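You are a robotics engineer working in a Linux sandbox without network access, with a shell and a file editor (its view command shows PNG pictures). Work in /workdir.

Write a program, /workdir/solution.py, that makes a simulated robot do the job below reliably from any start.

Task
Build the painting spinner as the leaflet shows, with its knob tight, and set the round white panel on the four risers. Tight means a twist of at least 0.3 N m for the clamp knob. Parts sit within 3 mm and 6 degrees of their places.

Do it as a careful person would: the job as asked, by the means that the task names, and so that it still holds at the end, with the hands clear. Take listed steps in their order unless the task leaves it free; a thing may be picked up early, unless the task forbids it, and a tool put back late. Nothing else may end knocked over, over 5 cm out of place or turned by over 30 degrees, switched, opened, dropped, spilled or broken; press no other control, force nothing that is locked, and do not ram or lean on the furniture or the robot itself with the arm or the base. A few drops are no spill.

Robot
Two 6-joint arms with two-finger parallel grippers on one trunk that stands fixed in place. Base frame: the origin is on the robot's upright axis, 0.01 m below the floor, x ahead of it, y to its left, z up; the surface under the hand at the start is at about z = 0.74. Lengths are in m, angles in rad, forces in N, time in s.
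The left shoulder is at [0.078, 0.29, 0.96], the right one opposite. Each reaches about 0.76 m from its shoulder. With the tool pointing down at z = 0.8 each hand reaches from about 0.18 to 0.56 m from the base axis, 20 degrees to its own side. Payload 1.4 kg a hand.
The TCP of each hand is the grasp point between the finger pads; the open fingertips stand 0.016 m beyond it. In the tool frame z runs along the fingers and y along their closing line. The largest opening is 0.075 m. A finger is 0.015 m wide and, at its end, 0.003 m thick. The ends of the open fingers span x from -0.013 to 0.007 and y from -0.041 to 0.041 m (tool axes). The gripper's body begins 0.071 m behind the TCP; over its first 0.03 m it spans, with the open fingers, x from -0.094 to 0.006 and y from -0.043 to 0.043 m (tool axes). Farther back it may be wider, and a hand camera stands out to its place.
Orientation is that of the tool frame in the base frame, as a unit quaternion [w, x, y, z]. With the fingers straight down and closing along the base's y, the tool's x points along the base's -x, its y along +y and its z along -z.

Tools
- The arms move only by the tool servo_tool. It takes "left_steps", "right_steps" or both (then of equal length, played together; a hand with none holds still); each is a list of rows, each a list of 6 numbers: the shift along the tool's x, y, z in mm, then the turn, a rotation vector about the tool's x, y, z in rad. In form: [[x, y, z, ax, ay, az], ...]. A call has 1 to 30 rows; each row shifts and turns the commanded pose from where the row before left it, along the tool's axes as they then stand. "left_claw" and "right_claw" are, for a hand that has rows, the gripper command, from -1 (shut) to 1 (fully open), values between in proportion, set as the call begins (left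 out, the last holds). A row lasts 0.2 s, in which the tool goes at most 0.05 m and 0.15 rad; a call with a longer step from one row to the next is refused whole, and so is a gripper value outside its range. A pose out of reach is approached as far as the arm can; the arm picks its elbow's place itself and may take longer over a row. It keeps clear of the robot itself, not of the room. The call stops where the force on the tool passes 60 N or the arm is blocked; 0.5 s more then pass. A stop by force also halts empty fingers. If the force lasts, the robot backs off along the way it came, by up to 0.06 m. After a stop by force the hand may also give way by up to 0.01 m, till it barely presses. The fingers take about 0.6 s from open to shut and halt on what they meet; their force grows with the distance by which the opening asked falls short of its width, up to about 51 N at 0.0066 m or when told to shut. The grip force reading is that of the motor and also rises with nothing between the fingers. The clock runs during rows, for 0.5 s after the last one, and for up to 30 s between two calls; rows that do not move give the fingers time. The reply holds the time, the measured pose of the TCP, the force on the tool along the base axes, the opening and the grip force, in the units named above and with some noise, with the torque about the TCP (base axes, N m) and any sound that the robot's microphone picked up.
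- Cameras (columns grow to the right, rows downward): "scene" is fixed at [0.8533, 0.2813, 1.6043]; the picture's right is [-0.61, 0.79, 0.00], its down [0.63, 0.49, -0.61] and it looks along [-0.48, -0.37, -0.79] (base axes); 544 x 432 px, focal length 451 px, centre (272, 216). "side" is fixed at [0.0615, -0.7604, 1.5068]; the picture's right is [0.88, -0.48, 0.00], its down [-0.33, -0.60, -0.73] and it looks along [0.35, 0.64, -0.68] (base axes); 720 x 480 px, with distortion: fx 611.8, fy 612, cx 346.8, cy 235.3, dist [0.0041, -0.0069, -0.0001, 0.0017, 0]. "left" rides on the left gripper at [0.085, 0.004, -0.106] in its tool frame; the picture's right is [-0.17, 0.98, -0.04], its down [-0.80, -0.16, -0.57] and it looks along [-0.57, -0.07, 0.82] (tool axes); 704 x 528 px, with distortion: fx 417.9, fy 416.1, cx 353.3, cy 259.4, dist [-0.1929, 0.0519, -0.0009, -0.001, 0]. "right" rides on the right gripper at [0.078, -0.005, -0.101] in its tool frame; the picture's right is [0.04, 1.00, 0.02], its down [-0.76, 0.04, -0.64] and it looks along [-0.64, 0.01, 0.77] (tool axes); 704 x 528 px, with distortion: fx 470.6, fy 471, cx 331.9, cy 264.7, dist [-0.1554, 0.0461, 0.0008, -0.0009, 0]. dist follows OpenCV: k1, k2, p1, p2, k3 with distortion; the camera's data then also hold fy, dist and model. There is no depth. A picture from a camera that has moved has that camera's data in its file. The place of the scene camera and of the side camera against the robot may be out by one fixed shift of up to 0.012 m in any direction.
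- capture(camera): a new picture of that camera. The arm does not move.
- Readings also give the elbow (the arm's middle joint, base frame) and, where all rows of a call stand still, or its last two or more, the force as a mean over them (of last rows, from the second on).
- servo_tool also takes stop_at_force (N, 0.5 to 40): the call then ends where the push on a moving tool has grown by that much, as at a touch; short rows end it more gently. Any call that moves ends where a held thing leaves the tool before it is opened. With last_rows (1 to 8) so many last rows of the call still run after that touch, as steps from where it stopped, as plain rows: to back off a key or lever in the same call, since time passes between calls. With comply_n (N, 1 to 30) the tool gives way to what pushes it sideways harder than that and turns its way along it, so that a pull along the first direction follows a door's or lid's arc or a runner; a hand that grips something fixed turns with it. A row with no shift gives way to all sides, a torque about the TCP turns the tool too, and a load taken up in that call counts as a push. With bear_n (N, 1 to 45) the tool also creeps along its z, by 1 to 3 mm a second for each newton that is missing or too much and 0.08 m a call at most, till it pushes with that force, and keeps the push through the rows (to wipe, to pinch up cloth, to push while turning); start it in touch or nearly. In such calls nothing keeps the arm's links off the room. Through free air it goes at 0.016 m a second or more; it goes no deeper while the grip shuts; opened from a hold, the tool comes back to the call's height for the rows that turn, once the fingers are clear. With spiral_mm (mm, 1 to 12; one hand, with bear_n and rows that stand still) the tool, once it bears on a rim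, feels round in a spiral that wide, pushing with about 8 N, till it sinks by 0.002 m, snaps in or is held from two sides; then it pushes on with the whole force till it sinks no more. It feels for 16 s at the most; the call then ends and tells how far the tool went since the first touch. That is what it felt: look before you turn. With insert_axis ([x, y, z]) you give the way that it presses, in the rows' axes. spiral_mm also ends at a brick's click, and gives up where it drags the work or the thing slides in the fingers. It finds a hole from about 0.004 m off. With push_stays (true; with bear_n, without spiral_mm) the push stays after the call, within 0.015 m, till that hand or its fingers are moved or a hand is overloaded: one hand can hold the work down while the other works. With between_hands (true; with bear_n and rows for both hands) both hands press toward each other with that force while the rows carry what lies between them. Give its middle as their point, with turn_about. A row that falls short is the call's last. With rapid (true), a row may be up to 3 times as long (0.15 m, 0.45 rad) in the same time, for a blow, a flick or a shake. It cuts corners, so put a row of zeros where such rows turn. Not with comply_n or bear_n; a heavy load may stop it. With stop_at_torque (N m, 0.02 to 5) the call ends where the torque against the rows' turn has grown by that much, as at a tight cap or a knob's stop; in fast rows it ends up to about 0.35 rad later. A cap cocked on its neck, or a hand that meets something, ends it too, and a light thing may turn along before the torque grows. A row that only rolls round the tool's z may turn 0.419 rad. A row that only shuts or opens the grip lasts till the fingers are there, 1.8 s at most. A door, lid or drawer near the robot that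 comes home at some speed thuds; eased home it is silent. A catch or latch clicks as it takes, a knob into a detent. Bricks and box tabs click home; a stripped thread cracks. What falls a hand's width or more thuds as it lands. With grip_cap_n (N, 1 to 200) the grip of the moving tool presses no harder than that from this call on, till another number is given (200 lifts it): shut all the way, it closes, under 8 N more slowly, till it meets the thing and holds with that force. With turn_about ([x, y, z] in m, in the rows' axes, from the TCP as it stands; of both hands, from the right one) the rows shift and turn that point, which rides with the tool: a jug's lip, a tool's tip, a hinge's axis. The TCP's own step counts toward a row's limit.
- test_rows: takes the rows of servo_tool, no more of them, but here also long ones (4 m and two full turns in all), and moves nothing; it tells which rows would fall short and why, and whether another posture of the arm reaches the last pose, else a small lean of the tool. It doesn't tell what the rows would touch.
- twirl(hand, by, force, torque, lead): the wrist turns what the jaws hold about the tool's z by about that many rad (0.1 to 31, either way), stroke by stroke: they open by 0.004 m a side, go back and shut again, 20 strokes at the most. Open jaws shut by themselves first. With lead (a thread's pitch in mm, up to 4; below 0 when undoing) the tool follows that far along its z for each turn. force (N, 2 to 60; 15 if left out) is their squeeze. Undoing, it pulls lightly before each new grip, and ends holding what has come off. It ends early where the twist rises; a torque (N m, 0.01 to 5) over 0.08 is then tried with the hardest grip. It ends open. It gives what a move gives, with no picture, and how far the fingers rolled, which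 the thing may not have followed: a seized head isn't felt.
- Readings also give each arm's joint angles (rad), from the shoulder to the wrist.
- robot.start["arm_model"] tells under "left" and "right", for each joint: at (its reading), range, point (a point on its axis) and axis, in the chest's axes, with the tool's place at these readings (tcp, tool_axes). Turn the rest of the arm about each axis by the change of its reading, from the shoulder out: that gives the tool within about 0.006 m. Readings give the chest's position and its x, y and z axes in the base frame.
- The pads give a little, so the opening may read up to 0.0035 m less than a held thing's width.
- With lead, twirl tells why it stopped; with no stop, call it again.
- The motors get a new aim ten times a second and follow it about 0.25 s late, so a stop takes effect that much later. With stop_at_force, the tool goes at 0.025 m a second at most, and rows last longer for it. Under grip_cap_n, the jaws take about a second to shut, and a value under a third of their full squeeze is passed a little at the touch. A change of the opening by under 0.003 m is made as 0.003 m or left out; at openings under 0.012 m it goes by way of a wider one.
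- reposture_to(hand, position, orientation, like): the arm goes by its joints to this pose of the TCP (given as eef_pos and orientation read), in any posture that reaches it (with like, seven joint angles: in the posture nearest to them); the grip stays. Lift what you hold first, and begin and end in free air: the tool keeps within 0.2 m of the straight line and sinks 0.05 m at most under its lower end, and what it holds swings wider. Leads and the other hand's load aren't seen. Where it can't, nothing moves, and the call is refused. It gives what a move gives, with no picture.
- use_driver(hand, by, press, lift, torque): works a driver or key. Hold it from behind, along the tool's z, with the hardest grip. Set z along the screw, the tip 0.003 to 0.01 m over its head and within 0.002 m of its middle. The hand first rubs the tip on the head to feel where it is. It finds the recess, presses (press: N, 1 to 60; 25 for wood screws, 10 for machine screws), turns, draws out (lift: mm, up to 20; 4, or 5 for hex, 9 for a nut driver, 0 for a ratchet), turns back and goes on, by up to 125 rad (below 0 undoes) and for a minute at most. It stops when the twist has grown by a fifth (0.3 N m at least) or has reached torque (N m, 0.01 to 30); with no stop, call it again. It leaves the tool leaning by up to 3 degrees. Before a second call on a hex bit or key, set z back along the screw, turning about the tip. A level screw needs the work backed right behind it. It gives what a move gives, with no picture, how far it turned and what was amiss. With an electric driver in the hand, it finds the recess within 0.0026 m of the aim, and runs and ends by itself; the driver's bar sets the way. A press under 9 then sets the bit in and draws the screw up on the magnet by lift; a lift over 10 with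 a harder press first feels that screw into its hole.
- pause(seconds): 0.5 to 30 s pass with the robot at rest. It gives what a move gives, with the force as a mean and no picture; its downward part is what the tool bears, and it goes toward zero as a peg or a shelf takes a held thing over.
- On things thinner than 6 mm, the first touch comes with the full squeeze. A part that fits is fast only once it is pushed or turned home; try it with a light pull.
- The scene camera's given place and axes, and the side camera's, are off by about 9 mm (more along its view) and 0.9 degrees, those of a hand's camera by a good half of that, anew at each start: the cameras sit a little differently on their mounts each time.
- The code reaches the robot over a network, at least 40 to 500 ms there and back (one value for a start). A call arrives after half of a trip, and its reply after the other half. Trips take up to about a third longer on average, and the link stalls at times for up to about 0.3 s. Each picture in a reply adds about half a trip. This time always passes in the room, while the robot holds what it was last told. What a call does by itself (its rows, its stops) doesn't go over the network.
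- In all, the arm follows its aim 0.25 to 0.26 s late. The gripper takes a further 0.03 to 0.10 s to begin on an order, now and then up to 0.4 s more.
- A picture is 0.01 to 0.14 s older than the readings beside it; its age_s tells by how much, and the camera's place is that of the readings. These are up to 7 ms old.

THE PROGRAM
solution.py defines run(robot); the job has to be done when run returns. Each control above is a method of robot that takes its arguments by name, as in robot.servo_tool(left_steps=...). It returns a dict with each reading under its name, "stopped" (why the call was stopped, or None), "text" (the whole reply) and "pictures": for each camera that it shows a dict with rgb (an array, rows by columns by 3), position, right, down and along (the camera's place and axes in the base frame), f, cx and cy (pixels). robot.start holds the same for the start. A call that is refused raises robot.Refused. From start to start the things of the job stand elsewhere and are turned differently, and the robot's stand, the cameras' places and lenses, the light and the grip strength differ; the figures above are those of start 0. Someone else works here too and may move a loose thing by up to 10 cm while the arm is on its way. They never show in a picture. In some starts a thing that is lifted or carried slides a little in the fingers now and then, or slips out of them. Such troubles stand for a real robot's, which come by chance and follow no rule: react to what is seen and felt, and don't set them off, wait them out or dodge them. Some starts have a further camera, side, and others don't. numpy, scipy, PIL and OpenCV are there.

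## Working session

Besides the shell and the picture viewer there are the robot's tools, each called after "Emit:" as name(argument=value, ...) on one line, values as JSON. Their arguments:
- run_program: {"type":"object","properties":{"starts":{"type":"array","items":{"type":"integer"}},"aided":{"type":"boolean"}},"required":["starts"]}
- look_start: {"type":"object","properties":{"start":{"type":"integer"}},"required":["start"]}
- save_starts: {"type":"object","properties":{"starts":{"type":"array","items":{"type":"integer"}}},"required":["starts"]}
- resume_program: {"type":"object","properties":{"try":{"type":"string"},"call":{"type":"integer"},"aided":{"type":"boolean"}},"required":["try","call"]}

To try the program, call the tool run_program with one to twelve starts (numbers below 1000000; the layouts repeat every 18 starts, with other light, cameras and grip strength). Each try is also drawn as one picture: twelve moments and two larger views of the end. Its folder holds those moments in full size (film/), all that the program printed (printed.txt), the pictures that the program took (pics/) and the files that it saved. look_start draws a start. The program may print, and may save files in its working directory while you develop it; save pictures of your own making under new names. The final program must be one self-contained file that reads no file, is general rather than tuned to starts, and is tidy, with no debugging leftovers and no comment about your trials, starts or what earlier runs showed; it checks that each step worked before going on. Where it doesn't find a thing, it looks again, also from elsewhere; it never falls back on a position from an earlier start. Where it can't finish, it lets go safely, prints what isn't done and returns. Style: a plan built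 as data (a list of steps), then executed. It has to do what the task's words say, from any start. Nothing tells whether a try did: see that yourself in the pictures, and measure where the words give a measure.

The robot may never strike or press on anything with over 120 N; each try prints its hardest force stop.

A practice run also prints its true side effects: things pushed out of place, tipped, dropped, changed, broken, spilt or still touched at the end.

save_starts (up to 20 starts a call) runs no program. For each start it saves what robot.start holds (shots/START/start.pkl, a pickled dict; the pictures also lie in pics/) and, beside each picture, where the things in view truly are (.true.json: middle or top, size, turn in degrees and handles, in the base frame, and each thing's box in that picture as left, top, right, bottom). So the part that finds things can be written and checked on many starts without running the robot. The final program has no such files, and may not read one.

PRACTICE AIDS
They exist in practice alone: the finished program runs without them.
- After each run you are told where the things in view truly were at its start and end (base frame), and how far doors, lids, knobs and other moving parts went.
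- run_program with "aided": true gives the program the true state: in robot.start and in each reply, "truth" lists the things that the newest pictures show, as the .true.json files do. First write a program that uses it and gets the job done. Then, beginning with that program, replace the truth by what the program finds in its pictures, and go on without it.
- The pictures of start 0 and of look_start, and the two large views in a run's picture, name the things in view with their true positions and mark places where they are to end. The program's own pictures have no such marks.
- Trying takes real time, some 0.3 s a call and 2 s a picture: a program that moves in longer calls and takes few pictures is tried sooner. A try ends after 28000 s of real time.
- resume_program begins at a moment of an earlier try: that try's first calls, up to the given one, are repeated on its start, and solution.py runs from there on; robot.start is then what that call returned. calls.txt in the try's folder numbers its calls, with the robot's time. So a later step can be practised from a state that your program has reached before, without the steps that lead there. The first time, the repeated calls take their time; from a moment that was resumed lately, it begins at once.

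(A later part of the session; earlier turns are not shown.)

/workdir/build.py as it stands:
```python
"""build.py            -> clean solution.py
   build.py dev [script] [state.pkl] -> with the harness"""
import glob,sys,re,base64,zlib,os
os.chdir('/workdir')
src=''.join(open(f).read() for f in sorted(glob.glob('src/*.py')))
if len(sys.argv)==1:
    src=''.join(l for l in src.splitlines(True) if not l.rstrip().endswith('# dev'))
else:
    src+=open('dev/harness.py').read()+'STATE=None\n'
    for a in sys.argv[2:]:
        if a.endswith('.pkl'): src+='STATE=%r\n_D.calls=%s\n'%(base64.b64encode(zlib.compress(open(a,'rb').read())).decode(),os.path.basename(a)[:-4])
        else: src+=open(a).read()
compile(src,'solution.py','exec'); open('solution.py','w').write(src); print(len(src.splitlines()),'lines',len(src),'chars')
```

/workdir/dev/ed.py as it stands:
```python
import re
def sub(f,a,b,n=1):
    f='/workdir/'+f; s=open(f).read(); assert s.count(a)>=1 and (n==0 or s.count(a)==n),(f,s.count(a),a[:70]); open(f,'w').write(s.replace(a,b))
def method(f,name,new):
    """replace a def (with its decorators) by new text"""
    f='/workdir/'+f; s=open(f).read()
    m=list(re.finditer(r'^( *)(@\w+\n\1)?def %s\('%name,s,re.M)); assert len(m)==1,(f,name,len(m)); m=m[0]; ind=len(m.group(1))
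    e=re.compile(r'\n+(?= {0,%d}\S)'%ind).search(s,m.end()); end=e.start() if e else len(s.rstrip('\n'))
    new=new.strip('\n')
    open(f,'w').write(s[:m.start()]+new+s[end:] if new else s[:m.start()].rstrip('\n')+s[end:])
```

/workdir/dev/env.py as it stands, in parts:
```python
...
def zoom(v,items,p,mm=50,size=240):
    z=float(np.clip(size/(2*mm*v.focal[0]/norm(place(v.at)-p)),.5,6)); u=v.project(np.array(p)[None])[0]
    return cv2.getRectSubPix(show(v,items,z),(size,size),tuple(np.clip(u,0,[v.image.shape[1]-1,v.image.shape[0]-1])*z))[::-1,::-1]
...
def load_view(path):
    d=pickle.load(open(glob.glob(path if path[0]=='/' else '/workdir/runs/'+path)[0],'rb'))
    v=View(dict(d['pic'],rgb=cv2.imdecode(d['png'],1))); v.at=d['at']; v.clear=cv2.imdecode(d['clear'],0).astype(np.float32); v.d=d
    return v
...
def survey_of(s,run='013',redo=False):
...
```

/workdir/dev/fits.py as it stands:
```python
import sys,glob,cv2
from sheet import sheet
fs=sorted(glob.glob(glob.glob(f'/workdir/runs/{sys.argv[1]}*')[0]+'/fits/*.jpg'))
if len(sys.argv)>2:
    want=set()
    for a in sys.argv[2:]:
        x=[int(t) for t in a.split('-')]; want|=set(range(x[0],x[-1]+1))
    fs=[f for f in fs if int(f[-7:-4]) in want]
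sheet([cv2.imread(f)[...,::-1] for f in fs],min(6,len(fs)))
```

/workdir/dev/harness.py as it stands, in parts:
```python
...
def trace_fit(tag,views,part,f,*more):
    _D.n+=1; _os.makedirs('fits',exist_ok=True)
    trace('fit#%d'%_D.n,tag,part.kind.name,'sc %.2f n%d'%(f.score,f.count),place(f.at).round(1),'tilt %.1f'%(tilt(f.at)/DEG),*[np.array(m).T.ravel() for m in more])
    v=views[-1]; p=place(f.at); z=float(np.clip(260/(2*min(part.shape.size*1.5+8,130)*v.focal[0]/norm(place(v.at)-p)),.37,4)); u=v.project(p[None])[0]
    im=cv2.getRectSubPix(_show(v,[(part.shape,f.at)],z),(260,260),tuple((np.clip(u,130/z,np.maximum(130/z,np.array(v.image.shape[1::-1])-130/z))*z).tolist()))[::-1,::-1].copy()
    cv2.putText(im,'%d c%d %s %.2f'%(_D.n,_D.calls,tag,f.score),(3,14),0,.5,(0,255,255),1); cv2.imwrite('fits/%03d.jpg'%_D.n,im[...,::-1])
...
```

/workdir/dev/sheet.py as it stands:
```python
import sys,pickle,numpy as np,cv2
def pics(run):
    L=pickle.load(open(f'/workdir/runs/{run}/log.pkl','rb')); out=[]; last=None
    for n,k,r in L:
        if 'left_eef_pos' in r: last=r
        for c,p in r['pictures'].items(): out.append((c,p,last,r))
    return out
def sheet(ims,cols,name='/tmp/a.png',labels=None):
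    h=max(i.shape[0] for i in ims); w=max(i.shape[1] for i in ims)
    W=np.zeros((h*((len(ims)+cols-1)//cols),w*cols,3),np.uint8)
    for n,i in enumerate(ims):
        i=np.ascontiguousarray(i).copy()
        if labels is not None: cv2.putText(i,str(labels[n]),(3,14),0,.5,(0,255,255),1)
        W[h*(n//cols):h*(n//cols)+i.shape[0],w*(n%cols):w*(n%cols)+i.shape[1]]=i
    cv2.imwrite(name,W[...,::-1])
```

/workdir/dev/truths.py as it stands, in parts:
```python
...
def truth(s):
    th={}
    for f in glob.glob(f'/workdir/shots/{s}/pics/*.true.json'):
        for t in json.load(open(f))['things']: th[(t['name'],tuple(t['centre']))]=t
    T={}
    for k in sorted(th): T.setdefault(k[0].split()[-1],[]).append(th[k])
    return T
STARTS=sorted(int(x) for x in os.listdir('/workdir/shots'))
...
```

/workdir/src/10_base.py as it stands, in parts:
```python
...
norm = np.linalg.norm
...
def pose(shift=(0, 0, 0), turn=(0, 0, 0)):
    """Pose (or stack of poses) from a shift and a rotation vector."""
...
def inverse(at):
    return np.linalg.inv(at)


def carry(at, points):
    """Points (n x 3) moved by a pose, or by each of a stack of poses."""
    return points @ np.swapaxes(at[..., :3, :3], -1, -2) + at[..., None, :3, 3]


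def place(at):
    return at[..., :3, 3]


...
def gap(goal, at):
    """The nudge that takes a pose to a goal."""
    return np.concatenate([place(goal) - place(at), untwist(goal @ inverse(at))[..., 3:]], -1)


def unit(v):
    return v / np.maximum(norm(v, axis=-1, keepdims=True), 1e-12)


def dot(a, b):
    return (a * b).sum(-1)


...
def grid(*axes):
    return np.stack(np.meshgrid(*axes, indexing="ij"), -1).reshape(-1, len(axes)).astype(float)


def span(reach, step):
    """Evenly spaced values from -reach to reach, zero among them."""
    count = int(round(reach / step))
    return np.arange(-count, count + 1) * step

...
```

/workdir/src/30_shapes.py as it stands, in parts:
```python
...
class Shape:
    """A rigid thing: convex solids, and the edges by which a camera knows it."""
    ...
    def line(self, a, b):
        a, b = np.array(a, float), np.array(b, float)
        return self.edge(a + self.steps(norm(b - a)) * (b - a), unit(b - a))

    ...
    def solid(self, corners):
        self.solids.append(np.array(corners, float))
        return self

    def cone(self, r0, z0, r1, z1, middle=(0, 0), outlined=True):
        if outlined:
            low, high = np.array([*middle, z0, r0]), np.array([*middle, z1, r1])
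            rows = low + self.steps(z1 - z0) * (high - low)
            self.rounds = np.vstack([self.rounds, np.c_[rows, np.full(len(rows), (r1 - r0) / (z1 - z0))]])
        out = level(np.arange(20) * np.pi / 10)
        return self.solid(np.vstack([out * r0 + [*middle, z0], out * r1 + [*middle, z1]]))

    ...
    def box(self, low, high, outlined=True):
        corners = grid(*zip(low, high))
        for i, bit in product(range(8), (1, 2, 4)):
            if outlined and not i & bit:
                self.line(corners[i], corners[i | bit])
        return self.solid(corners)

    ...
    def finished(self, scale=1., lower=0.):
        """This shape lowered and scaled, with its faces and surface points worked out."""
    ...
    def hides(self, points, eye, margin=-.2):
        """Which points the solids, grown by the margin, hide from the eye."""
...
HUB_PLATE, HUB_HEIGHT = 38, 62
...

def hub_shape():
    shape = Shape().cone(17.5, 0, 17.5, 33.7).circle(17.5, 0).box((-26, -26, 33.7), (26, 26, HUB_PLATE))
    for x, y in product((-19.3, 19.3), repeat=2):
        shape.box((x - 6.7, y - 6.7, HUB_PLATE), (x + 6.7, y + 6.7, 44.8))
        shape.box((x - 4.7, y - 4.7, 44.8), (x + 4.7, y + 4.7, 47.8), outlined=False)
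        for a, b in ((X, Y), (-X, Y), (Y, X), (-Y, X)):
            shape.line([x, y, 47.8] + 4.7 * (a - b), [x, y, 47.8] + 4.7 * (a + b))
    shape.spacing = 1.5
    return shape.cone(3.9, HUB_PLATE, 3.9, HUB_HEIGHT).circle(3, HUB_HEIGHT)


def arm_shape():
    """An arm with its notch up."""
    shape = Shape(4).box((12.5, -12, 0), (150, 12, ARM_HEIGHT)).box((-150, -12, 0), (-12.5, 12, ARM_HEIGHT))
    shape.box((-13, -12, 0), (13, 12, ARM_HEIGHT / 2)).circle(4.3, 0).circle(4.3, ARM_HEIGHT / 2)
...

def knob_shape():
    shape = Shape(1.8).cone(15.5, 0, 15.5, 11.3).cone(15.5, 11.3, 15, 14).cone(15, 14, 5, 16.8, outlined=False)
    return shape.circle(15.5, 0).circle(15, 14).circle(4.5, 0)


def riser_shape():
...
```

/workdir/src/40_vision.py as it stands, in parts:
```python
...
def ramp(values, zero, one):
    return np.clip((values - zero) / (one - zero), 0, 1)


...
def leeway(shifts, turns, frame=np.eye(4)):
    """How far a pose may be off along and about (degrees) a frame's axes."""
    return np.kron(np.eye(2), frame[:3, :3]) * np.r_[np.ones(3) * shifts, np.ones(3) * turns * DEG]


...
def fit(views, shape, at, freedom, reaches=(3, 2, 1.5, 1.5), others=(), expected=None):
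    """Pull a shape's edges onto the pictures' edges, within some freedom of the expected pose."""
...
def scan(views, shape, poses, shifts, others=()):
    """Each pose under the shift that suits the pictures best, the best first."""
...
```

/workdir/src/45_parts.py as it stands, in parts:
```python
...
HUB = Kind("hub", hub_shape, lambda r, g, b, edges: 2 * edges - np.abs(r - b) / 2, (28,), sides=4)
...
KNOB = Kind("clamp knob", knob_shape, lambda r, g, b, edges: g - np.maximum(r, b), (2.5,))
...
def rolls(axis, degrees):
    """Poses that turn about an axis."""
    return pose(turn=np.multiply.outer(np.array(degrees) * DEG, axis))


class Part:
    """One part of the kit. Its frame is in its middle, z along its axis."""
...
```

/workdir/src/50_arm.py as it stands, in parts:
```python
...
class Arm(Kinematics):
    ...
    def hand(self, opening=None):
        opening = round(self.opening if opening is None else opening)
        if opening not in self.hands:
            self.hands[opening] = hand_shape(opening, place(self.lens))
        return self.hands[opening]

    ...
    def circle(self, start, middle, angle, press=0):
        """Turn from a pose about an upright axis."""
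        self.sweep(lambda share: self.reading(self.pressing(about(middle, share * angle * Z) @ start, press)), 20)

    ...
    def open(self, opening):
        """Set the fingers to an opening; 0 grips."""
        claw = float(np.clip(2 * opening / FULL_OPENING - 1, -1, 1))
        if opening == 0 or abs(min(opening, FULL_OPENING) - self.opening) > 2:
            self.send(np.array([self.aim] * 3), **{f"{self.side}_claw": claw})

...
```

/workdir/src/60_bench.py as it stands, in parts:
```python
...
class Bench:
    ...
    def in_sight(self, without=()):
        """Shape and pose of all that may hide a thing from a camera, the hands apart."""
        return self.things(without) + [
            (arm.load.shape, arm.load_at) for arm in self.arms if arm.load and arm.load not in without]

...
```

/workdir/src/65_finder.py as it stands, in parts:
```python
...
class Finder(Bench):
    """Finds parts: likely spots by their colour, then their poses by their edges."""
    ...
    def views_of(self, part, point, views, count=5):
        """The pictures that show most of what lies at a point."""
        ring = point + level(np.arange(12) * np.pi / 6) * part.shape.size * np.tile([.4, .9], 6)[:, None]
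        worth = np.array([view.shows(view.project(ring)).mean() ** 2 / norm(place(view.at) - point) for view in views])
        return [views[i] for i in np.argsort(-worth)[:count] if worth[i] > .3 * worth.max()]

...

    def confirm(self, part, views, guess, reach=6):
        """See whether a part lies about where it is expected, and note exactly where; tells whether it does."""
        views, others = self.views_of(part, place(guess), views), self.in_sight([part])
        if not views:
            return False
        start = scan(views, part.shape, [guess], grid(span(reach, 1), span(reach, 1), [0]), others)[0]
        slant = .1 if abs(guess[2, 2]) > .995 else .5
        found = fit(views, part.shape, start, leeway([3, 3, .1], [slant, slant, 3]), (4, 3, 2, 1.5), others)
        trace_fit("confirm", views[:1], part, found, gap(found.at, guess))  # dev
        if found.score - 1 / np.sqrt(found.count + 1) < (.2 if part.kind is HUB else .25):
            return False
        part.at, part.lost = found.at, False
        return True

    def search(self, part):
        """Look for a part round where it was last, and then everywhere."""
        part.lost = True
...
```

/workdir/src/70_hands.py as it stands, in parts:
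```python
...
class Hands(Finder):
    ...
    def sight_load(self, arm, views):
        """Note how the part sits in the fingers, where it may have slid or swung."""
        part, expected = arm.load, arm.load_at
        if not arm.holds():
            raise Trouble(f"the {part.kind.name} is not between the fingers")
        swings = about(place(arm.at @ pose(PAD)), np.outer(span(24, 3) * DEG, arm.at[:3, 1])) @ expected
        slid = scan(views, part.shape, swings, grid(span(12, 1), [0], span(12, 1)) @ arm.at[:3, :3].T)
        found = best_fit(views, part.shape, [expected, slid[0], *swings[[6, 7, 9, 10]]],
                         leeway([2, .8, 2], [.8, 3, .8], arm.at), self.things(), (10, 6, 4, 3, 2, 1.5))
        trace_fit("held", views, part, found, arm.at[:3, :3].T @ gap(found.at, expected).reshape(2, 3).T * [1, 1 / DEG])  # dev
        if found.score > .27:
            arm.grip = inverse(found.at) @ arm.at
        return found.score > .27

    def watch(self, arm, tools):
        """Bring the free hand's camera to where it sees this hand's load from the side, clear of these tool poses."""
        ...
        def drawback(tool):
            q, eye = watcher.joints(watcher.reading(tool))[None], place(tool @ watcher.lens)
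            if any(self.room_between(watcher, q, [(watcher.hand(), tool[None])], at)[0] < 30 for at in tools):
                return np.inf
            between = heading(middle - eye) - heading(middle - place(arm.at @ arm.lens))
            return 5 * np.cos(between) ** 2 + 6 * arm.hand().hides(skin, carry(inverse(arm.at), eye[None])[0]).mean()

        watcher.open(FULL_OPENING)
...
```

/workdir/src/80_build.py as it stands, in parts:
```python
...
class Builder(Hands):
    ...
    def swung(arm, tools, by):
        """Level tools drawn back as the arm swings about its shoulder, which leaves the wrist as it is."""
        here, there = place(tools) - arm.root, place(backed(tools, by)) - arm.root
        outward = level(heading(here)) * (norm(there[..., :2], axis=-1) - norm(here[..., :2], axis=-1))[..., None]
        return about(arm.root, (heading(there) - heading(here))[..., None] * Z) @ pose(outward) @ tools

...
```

```bash
cd /workdir && dev/tr 019_start2 214 345 "tie\| foot " | tail -n 75; cd dev; python fits.py 019_start2 1-18
```

```text
214 restored [.2 .1 -.1 0 0 -0.]
214 restored [-.2 -.2 .3 0. 0 0.]
214 take spinner arm right 1.53 lean 16.09 16.00
218 fit#1 confirm spinner arm sc .66 n342 [532.8 -1.8 763.2] tilt .1 [.87 .1 -.01 0. 0 -0.]
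223 gripped 22.70 23.46 [-.96 -.76 -.3 0 0 .01]
225 fit#2 held spinner arm sc .61 n150 [533.9 -1.9 782.3] tilt 1.1 [-1.39 -.35 .99 -.99 -.19 .9]
231 rotor .40 471 [-.48 -.22 .14 -.02 -.01 .01] hu(526 -138 844 y-120 t0)
231 fit#3 held spinner arm sc .60 n449 [534.7 -141.2 906.2] tilt 1.3 [.54 -.07 -.55 .55 .23 -.34]
235 hover [.1 -.32 27.26] 23.46 ar(526 -137 885 y-120 t0) ar(521 77 761 y-176 t180) fo(526 -138 797 y-88 t0)
236 sink 23.82 0 [-.06 .27 23.37] [-.1 .9 .4]
237 sink 20.32 0 [-.42 .58 19.95] [-1.9 -.2 -.3]
238 sink 16.82 0 [-.2 .97 17.36] [.3 .2 .2]
239 sink 13.32 0 [-.05 .45 12.74] [.4 -.6 .7]
240 sink 3.32 0 [-.07 .61 4.22] [-.6 -.2 -.2]
241 sink -.41 0 [-.03 1. .61] [.3 -.2 .5]
245 rotor .46 1212 [-.57 .01 .63 .01 -.04 .13] hu(526 -138 844 y-120 t0)
245 fit#4 seated spinner arm sc .59 n650 [534.9 -139.2 860.7] tilt .1 [-.14 .26 .03 .13 .05 .06] ['ar(526 -137 858 y-120 t0) ar(521 77 761 y-176 t180)']
245 CHECKPOINT lay an arm in the hub, notch up wall 302 cpu 5
245 take spinner arm right 1.84 lean 24.15 24.00
250 fit#5 confirm spinner arm sc .58 n361 [530.1 76. 763.4] tilt 179.9 [.16 0. -.08 0 0. -0.]
255 gripped 22.70 23.46 [-.35 -.8 -.24 0 0. -0.]
257 fit#6 held spinner arm sc .47 n209 [530.6 76. 783.] tilt 179.5 [-1.66 -.41 .98 -.34 -.05 .71]
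262 rotor .44 824 [-.54 .35 .96 .1 -.08 -0.] hu(526 -138 844 y-120 t0)
262 fit#7 held spinner arm sc .54 n558 [534.4 -136.8 898.1] tilt 179.3 [.26 -.17 -.47 .77 .08 -.38]
266 hover [.17 -.46 21.29] 16.62 ar(526 -137 858 y-120 t0) ar(527 -138 879 y150 t180) fo(526 -138 797 y-88 t0)
267 sink 17.60 0 [.4 -.28 18.11] [.8 .4 -.1]
268 sink 14.10 0 [.25 -.89 14.29] [.5 0. .1]
269 sink 10.60 0 [.16 -.6 12.4] [-.1 .4 .3]
270 sink 7.10 .00 [.1 -.52 8.39] [.1 -.2 -.2]
271 sink 3.60 0 [1.02 -1.23 5.99] [-4.2 -.1 3.4]
272 sink -1.89 1.60 [.82 -1.22 3.37] [-5. 0. 6.8]
272 blocked [.82 -1.22 3.37] ar(527 -138 858 y-120 t0) ar(528 -138 865 y150 t177) fo(526 -138 797 y-88 t0)
278 rotor .48 1504 [-.02 .7 1.3 -.19 .02 -.76] hu(526 -138 844 y-121 t0)
278 fit#8 seated spinner arm sc .56 n652 [534.5 -140.5 860.6] tilt 179.8 [-.41 .24 -.06 .1 -.16 .01] ['ar(526 -138 858 y-120 t0) ar(526 -138 858 y149 t180)']
278 CHECKPOINT lay the other arm across it, notch down wall 372 cpu 10
278 take washer right 3.89 lean 39.99 40.00
283 fit#9 confirm washer sc .49 n100 [487.4 134.6 772.2] tilt .0 [1.03 1.22 -.01 0 0. 0.]
289 gripped 27.50 29.33 [-1.51 1.02 .26 .01 .01 0.]
291 fit#10 held washer sc .62 n63 [488.5 131.8 792.] tilt .9 [-.37 .18 .48 -.13 .28 .11]
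297 rotor .49 1445 [-.23 .75 .87 -.08 -.07 .07] hu(526 -138 844 y-121 t0)
297 fit#11 held washer sc .63 n64 [534.7 -140.8 902.4] tilt .1 [-.02 .26 .14 -.04 .14 .03]
301 hover [-.16 -.59 13.98] 9.78 wa(524 -140 881 y42 t1) fo(526 -138 797 y-88 t0)
302 sink 10.42 0 [-.13 -.51 10.76] [-.4 -.3 .6]
303 sink 6.92 0 [1.61 .15 6.35] [-1.5 -.4 -.2]
304 sink 4.07 0 [1.34 -.06 4.73] [0. .3 .4]
305 sink 1.57 0 [1.84 .44 3.14] [-.6 .6 2.4]
309 rotor .50 1343 [-.41 .76 .78 -.06 -.11 -.17] hu(526 -138 844 y-121 t0)
309 fit#12 seated washer sc .43 n176 [535.6 -142.6 869.2] tilt .8 [.24 -.52 .2 .01 .76 0.] ['wa(527 -139 866 y42 t0)']
309 CHECKPOINT put the washer on the stud wall 427 cpu 16
309 fetch clamp knob 6.34 7.35
309 take clamp knob right 6.34 lean 24.00 24.00
313 fit#13 confirm clamp knob sc .34 n95 [344. -126.3 749.6] tilt .0 [1.6 -.6 0. 0 0 -0.]
313 TROUBLE screw the clamp knob tight the clamp knob is not where it was ['screw_on_knob', 'take', 'reach_for', 'refresh', 'refresh']
313 CHECKPOINT trouble wall 443 cpu 22
323 rotor .55 2257 [.21 .33 .67 -.04 .06 .09] hu(526 -138 844 y-121 t0)
329 fit#14 found clamp knob sc .49 n283 [342.8 -126.1 749.6] tilt .0
329 fetch clamp knob 6.80 7.73
329 take clamp knob right 6.80 lean 24.00 24.00
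332 fit#15 confirm clamp knob sc .32 n95 [344.2 -126.8 749.6] tilt .0 [1.42 -.71 0. 0 0 -0.]
332 TROUBLE screw the clamp knob tight the clamp knob is not where it was ['screw_on_knob', 'take', 'reach_for', 'refresh', 'refresh']
332 CHECKPOINT trouble wall 478 cpu 33
342 rotor .55 2277 [-.24 -.43 1.22 0 .13 .02] hu(526 -138 844 y-121 t0)
```

View /tmp/a.png

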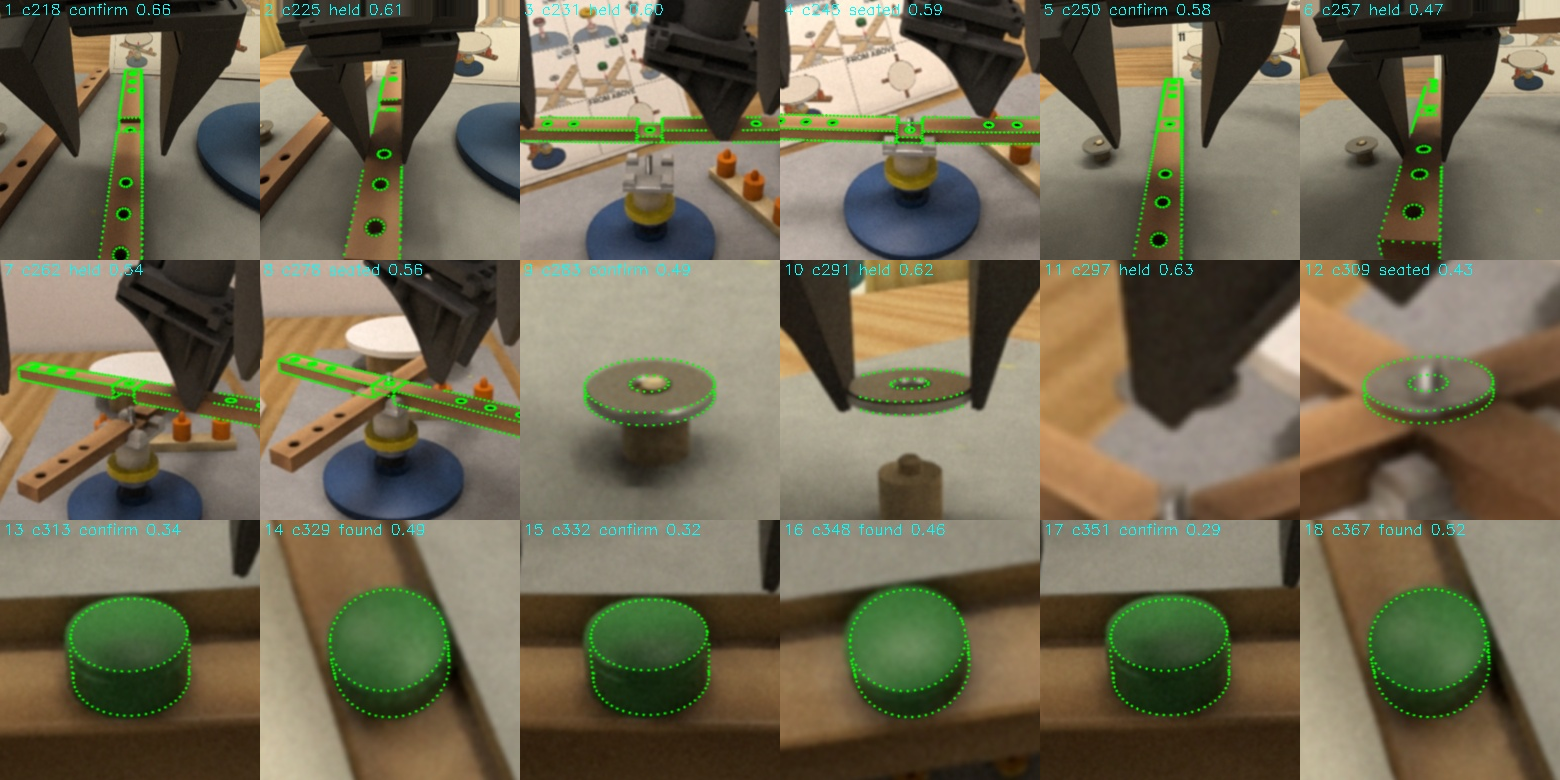

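```bash
cd /workdir && cat > /tmp/k.py <<'E'
exec(open('/workdir/dev/env.py').read())
R={}
for s in STARTS:
    T=truth(s); T=T if isinstance(T,list) else list(T.values())
    p=[t for t in T if 'round' in t['name']]
    if not p: continue
    sc=p[0]['size'][0]/.2
    for t in T: R.setdefault(t['name'],[]).append(np.array(t['size'])*1e3/sc)
for k,v in R.items(): print(k,len(v),np.median(v,0))
E
OMP_NUM_THREADS=1 python /tmp/k.py; grep -h -i "knob" runs/00[6-9]*/trace.txt runs/01[0-2]*/trace.txt | grep -i "grip\|open" | head -5 | cut -c1-200
cat > /tmp/k.py <<'E'
exec(open('/workdir/dev/env.py').read())
ims=[]
for f in sorted(glob.glob('/workdir/runs/0[01]*/views/*.pkl')):
    d=pickle.load(open(f,'rb'))
    for n,at,held in d.get('parts',[]):
        if n.endswith('knob') and at is not None:
            if held: at=d['at']@inverse(d['lens'])@inverse(d['grip'])
            c=place(inverse(d['at'])@at)
            if c[2]<200 and norm(c[:2])<.5*c[2] and len(ims)<40: ims.append((f,at))
ims=ims[::max(1,len(ims)//5)][:5]; out=[]
for f,at in ims:
    v=load_view(f); p=Part(KNOB,v.d['scale']); r=fit([v],p.shape,at,leeway([2,2,.3],2,v.at)); print(f,r.score); out+=[zoom(v,[],place(r.at),24,300),zoom(v,[(p.shape,r.at)],place(r.at),24,300)]
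sheet(out[::2]+out[1::2],len(ims))
E
OMP_NUM_THREADS=1 python /tmp/k.py
```

```text
/workdir/runs/010_start0/views/0224.pkl 0.19956538144934324
/workdir/runs/010_start0/views/0249.pkl 0.14188013553870876
/workdir/runs/012_start0/views/0347.pkl 0.3980109636124098
/workdir/runs/017_start13/views/0082.pkl 0.4035049628495957
/workdir/runs/018_start13/views/0092.pkl 0.3702460131795001Traceback (most recent call last):
  File "/tmp/k.py", line 5, in <module>
    p=[t for t in T if 'round' in t['name']]
                                  ~^^^^^^^^
TypeError: list indices must be integers or slices, not str
```

View /tmp/a.png

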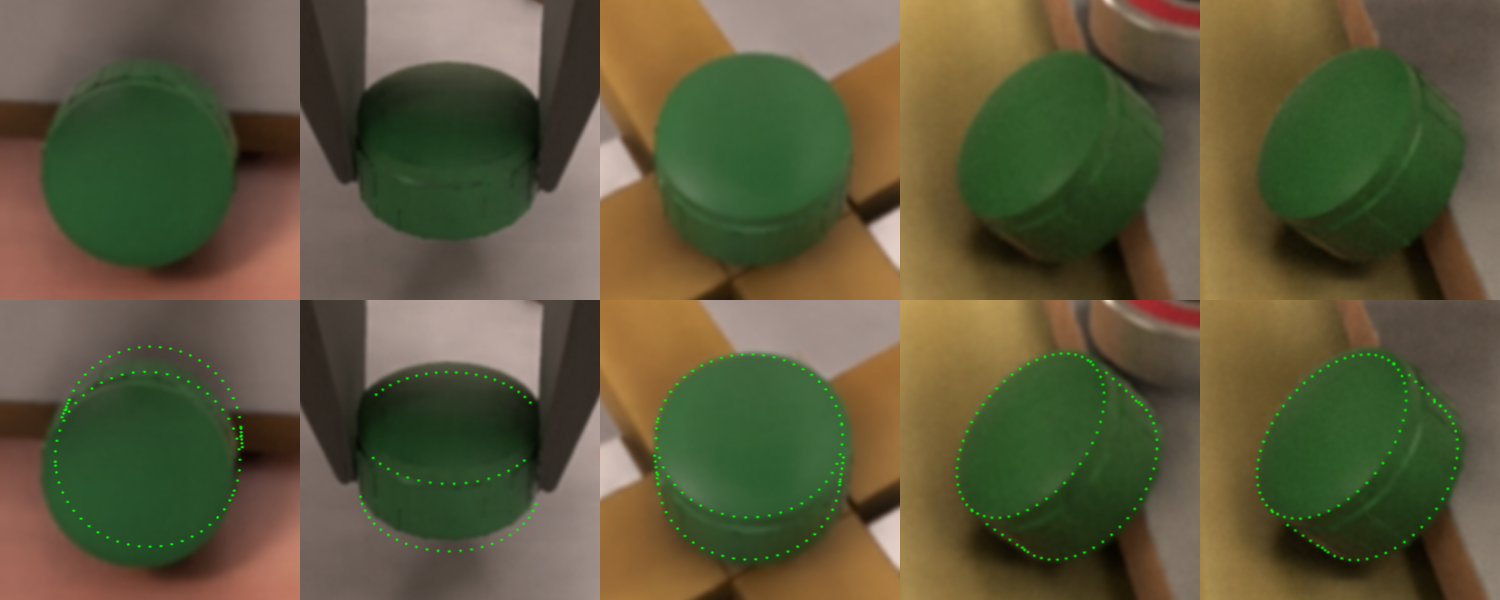

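```bash
cd /workdir && cat > /tmp/k.py <<'E'
exec(open('/workdir/dev/env.py').read())
R={}
for s in [1,3,6,8,12,16,25]:
    b,vs,T,sc=survey_of(s); t=[t for t in T if 'knob' in t['name']][0]; print(np.array(t['size'])*1e3/sc,end='')
    p=Part(KNOB,sc); vs=Finder.views_of(b,p,t['p'],vs)
    for r0,r1,z1 in [(15.5,15,14),(16,15.5,14),(16,16,14),(16,15.5,15),(16,16,13),(16.3,16,14),(16,15,15),(15.8,15.8,14),(16.5,16,14.5)]:
        sh=Shape(1.8).cone(r0,0,r0,11.3).cone(r0,11.3,r1,z1).cone(r1,z1,5,16.8,outlined=False).circle(r0,0).circle(r1,z1).finished(sc,8.4)
        f=fit(vs,sh,pose(t['p']),leeway([3,3,.5],.1),(4,3,2,1.5,1.5),[(b.board_shape,b.board)]); R.setdefault((r0,r1,z1),[]).append(f.score)
print()
for k,v in R.items(): print(k,np.array(v),np.mean(v).round(3))
E
OMP_NUM_THREADS=1 python /tmp/k.py
```

```text
[32.14 32.14 17.14][32.37 32.37 16.71][32.24 32.24 17.19][32.55 32.55 17.36][31.82 31.82 16.97][31.86 31.86 16.99][31.97 31.97 16.5 ]
(15.5, 15, 14) [0.61 0.37 0.51 0.59 0.6  0.52 0.63] 0.547
(16, 15.5, 14) [0.71 0.43 0.68 0.72 0.72 0.75 0.75] 0.68
(16, 16, 14) [0.64 0.41 0.61 0.65 0.62 0.67 0.65] 0.608
(16, 15.5, 15) [0.72 0.42 0.69 0.73 0.72 0.77 0.75] 0.685
(16, 16, 13) [0.56 0.4  0.58 0.62 0.59 0.62 0.61] 0.569
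(16.3, 16, 14) [0.66 0.42 0.6  0.68 0.62 0.7  0.65] 0.616
(16, 15, 15) [0.68 0.4  0.58 0.67 0.69 0.66 0.7 ] 0.627
(15.8, 15.8, 14) [0.65 0.41 0.63 0.67 0.65 0.68 0.67] 0.624
(16.5, 16, 14.5) [0.64 0.39 0.56 0.68 0.57 0.66 0.6 ] 0.586
```

```bash
cd /workdir && cat > /tmp/k.py <<'E'
exec(open('/workdir/dev/env.py').read())
out=[]
for f in ['017_start13/views/0133.pkl','017_start13/views/0168.pkl','017_start13/views/0187.pkl']:
    v=load_view(f); d=v.d; n,at,held=[p for p in d['parts'] if p[0]=='hub'][0]
    if held: at=d['at']@inverse(d['lens'])@inverse(d['grip'])
    p=Part(HUB,d['scale']); r=fit([v],p.shape,at,leeway(2,2),(6,4,3,2,1.5)); print(r.score); out+=[zoom(v,[],place(r.at)+5*Z,42,480),zoom(v,[(p.shape,r.at)],place(r.at)+5*Z,42,480)]
sheet(out[::2]+out[1::2],3)
b,vs,T,sc=survey_of(3)
for t in T: print(t['name'],np.array(t['size'])*1e3/sc)
E
OMP_NUM_THREADS=1 python /tmp/k.py | uniq
```

```text
0.47298256836766034
0.36148602273192026
0.43891984466651335
spacer collar [28.2  28.2  15.66]
ball bearing [37.59 37.59 11.49]
drip shield [56.39 56.39 10.44]
spinner hub [52.21 52.21 61.61]
wide washer [30.28 30.28  3.13]
spinner arm [299.71  24.02  13.58]
panel riser [26.11 26.11 51.17]
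round painting panel [199.46 199.46  11.49]
clamp knob [32.37 32.37 16.71]
spinner foot [149.33 149.33  87.72]
spinner work board [859.44 339.39  71.01]
spinner leaflet [454.26 207.81 287.18]
```

View /tmp/a.png

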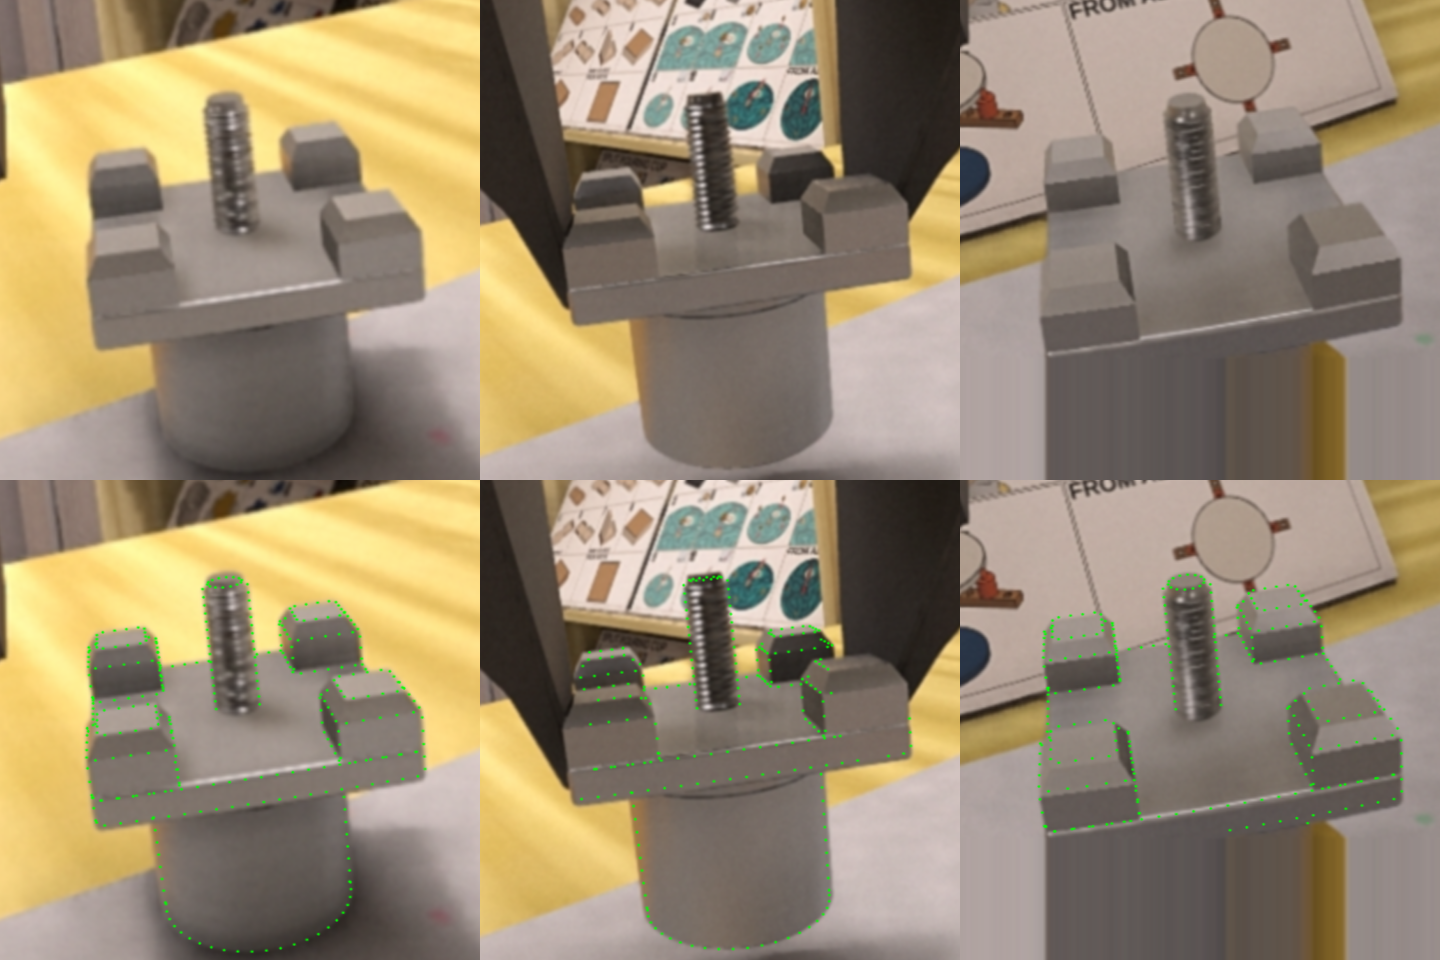

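```bash
cd /workdir && cat > /tmp/k.py <<'E'
exec(open('/workdir/dev/env.py').read())
def hub(r=18,pz=33,top=38,inner=13,z1=45,z2=48,ch=2.5,stud=3.8,H=62,out=26):
    shape = Shape().cone(r, 0, r, pz).circle(r, 0).box((-out, -out, pz), (out, out, top))
    half=(out-inner)/2
    square=np.array([[1,1,0],[-1,1,0],[-1,-1,0],[1,-1,0]])
    for middle in square*(out-half):
        low,high,cap=(middle+square*h+z*Z for h,z in((half,top),(half,z1),(half-ch,z2)))
        shape.solid(np.vstack([low,high,cap]))
        for i in range(4):
            shape.line(low[i],high[i]).line(high[i],cap[i]).line(high[i],high[i-1]).line(cap[i],cap[i-1])
            if np.abs(low[i]+low[i-1])[:2].max()<2*out-1: shape.line(low[i],low[i-1])
    shape.spacing=1.5
    return shape.cone(stud,top,stud,H-1).circle(3,H)
C=[]
for s in [1,6,12,16]:
    b,vs,T,sc=survey_of(s); t=[t for t in T if 'hub' in t['name']][0]; p=Part(HUB,sc); vs=Finder.views_of(b,p,t['p'],vs,3)
    at=scan(vs,p.shape,pose(t['p'])@rolls(Z,range(0,90,3)),grid(span(3,1),span(3,1),[0]))[0]; C.append((vs,sc,fit(vs,p.shape,at,leeway(2,[.2,.2,3])).at))
for f in ['017_start13/views/0133.pkl','017_start13/views/0168.pkl','018_start2/views/0162.pkl','018_start2/views/0169.pkl']:
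    v=load_view(f); d=v.d; n,at,held=[p for p in d['parts'] if p[0]=='hub'][0]
    if held: at=d['at']@inverse(d['lens'])@inverse(d['grip'])
    C.append(([v],d['scale'],fit([v],Part(HUB,d['scale']).shape,at,leeway(2,2),(6,4,3,2,1.5)).at))
def ev(mk): return np.array([fit(vs,mk().finished(sc,31),at,leeway(1.5,.7),(3,2,1.5)).score for vs,sc,at in C])
print(ev(hub_shape),ev(hub))
base=dict(r=18,pz=33,top=38,inner=13,z1=45,z2=48,ch=2.5,stud=3.8,out=26)
for k in base: print(k,[ev(lambda:hub(**{k:base[k]+d})).mean().round(3) for d in(-.8,-.4,0,.4,.8)])
E
OMP_NUM_THREADS=1 python /tmp/k.py | sed 's/np.float64//g'
```

```text
[0.45 0.48 0.44 0.42 0.47 0.36 0.48 0.38] [0.34 0.4  0.35 0.38 0.44 0.39 0.46 0.4 ]
r [(0.371), (0.382), (0.396), (0.402), (0.38)]
pz [(0.382), (0.396), (0.396), (0.389), (0.381)]
top [(0.364), (0.386), (0.396), (0.396), (0.39)]
inner [(0.403), (0.425), (0.396), (0.359), (0.331)]
z1 [(0.404), (0.403), (0.396), (0.386), (0.374)]
z2 [(0.393), (0.4), (0.396), (0.388), (0.383)]
ch [(0.435), (0.417), (0.396), (0.381), (0.369)]
stud [(0.362), (0.382), (0.396), (0.38), (0.355)]
out [(0.344), (0.378), (0.396), (0.388), (0.355)]
```

```bash
cd /workdir && python - <<'E'
s=open('/tmp/k.py').read(); s=s[:s.index('print(ev(hub_shape)')]
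s+='''
base=dict(r=18.2,pz=33,top=38,inner=12.5,z1=44.5,z2=48,ch=1.6,stud=3.8,out=26)
print(ev(lambda:hub(**base)))
for k in ('r','inner','z1','z2','ch'): print(k,[ev(lambda:hub(**{**base,k:base[k]+d})).mean().round(3) for d in(-.8,-.4,0,.4,.8)])
'''
open('/tmp/k.py','w').write(s)
E
OMP_NUM_THREADS=1 python /tmp/k.py | sed 's/np.float64//g'
```

```text
[0.42 0.46 0.42 0.42 0.49 0.43 0.5  0.44]
r [(0.436), (0.445), (0.448), (0.43), (0.406)]
inner [(0.357), (0.402), (0.448), (0.455), (0.411)]
z1 [(0.434), (0.442), (0.448), (0.447), (0.44)]
z2 [(0.479), (0.474), (0.448), (0.432), (0.42)]
ch [(0.413), (0.43), (0.448), (0.456), (0.445)]
```

```bash
cd /workdir && cat > /tmp/e.py <<'E'
exec(open('/workdir/dev/ed.py').read())
f='src/30_shapes.py'
method(f,'hub_shape','''
def hub_shape():
    shape = Shape().cone(18, 0, 18, 33).circle(18, 0).box((-26, -26, 33), (26, 26, HUB_PLATE))
    square = np.array([X + Y, Y - X, -X - Y, X - Y])
    for post in 19.35 * square:
        low, high, cap = (post + half * square + z * Z for half, z in ((6.65, HUB_PLATE), (6.65, 44.5), (4.65, 47.3)))
        shape.solid(np.vstack([low, high, cap]))
        for i in range(4):
            shape.line(low[i], high[i]).line(high[i], high[i - 1]).line(cap[i], cap[i - 1])
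            if norm((low[i] + low[i - 1])[:2] / 2) < norm(post):
                shape.line(low[i], low[i - 1])
    shape.spacing = 1.5
    return shape.cone(3.8, HUB_PLATE, 3.8, HUB_HEIGHT).circle(3, HUB_HEIGHT)
''')
method(f,'knob_shape','''
def knob_shape():
    shape = Shape(1.8).cone(16, 0, 16, 11.3).cone(16, 11.3, 15.5, 14.5).cone(15.5, 14.5, 5, 17, outlined=False)
    return shape.circle(16, 0).circle(15.5, 14.5).circle(4.5, 0)
''')
f='src/65_finder.py'
method(f,'confirm','''
    def confirm(self, part, views, guess, reach=6):
        """See whether a part lies about where it is expected, and note exactly where; tells whether it does."""
        views, others = self.views_of(part, place(guess), views), self.in_sight([part])
        if not views:
            return False
        starts = [scan(views, part.shape, [guess], grid(span(far, 1), span(far, 1), [0]), others)[0] for far in (reach, 35)]
        slant = .1 if abs(guess[2, 2]) > .995 else .5
        found, rival = (fit(views, part.shape, start, leeway([3, 3, .1], [slant, slant, 3]), (4, 3, 2, 1.5), others)
                        for start in starts)
        trace_fit("confirm", views[:1], part, found, gap(found.at, guess)[:3], rival.score)  # dev
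        if found.score - 1 / np.sqrt(found.count + 1) < .18 or rival.evidence > found.evidence + .1:
            return False
        part.at, part.lost = found.at, False
        return True
''')
f='src/70_hands.py'
sub(f,'''            return 5 * np.cos(between) ** 2 + 6 * arm.hand().hides(skin, carry(inverse(arm.at), eye[None])[0]).mean()
''','''            hidden = arm.hand().hides(skin, carry(inverse(arm.at), eye[None])[0], 3).mean()
            return 1.5 / ((1 - hidden) * np.sin(between) ** 2 + .05)
''')
sub(f,'''        if found.score > .27:
            arm.grip = inverse(found.at) @ arm.at
''','''        if found.score > .27:
            change, ray = gap(found.at, expected)[:3], unit(place(expected) - place(views[0].at))
            doubtful = ray * dot(change, ray) * ramp(norm(change), 7, 3) * (len(views) == 1)
            arm.grip = inverse(pose(-.7 * doubtful) @ found.at) @ arm.at
''')
sub(f,'''where it may have slid or swung."""''','''where it may have slid or swung; one picture tells its distance poorly."""''')
E
python /tmp/e.py && python build.py dev runs/019_start2/states/309.pkl
```

```text
2365 lines 252848 chars
```

Emit:
resume_program(try="019_start2", call=309, aided=true)

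```text
start 2: the program ran to its end; ended at 1278 s after 383 calls; force stops 0; side effects: none; picture: runs/020_start2/film.png
truly, at the start (base frame, m): spacer collar middle [0.655, 0.125, 0.762], turned 162.0 degrees; ball bearing middle [0.346, 0.183, 0.76], turned -62.0 degrees; drip shield middle [0.62, 0.257, 0.759], turned 168.0 degrees; spinner hub middle [0.495, 0.262, 0.784], turned -108.0 degrees; wide washer middle [0.477, 0.134, 0.769], turned 72.0 degrees; spinner arm middle [0.523, -0.001, 0.761], turned -165.0 degrees; spinner arm middle [0.521, 0.077, 0.761], turned -176.0 degrees; panel riser middle [0.413, -0.283, 0.783], turned 58.0 degrees; panel riser middle [0.467, -0.281, 0.783], turned -175.0 degrees; panel riser middle [0.52, -0.28, 0.783], turned 61.0 degrees; panel riser middle [0.574, -0.278, 0.783], turned -140.0 degrees; round painting panel middle [0.52, -0.451, 0.813], turned -126.0 degrees; clamp knob middle [0.334, -0.125, 0.746], turned 71.0 degrees; spinner foot middle [0.526, -0.138, 0.797], turned -88.0 degrees; spinner work board middle [0.516, -0.138, 0.773], turned -88.0 degrees
truly, at the end (base frame, m): spacer collar middle [0.526, -0.138, 0.785], turned 161.0 degrees; ball bearing middle [0.526, -0.138, 0.799], turned -144.0 degrees; drip shield middle [0.527, -0.138, 0.809], turned 133.0 degrees; spinner hub middle [0.526, -0.138, 0.844], turned -127.0 degrees; wide washer middle [0.526, -0.138, 0.866], turned 39.0 degrees; spinner arm middle [0.526, -0.138, 0.858], turned -127.0 degrees; spinner arm middle [0.526, -0.138, 0.858], turned 144.0 degrees; panel riser middle [0.464, -0.222, 0.879], turned -91.0 degrees; panel riser middle [0.467, -0.281, 0.783], turned -175.0 degrees; panel riser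 middle [0.443, -0.077, 0.879], turned 137.0 degrees; panel riser middle [0.366, 0.206, 0.766], turned -38.0 degrees; round painting panel middle [0.52, -0.451, 0.813], turned -126.0 degrees; clamp knob middle [0.526, -0.138, 0.876], turned 91.0 degrees; spinner work board middle [0.516, -0.138, 0.773], turned -88.0 degrees; spinner foot middle [0.526, -0.138, 0.797], turned -88.0 degrees
Could not yet set riser 3 in its arm's middle hole: the spinner's foot is not where it was
Could not yet set riser 3 in its arm's middle hole: the spinner's foot is not where it was
Could not yet set riser 3 in its arm's middle hole: the spinner's foot is not where it was
Could not yet set riser 3 in its arm's middle hole: the spinner's foot is not where it was
Could not yet set riser 3 in its arm's middle hole: the spinner's foot is not where it was
Could not yet set riser 3 in its arm's middle hole: the spinner's foot is not where it was
Not done set riser 3 in its arm's middle hole
```

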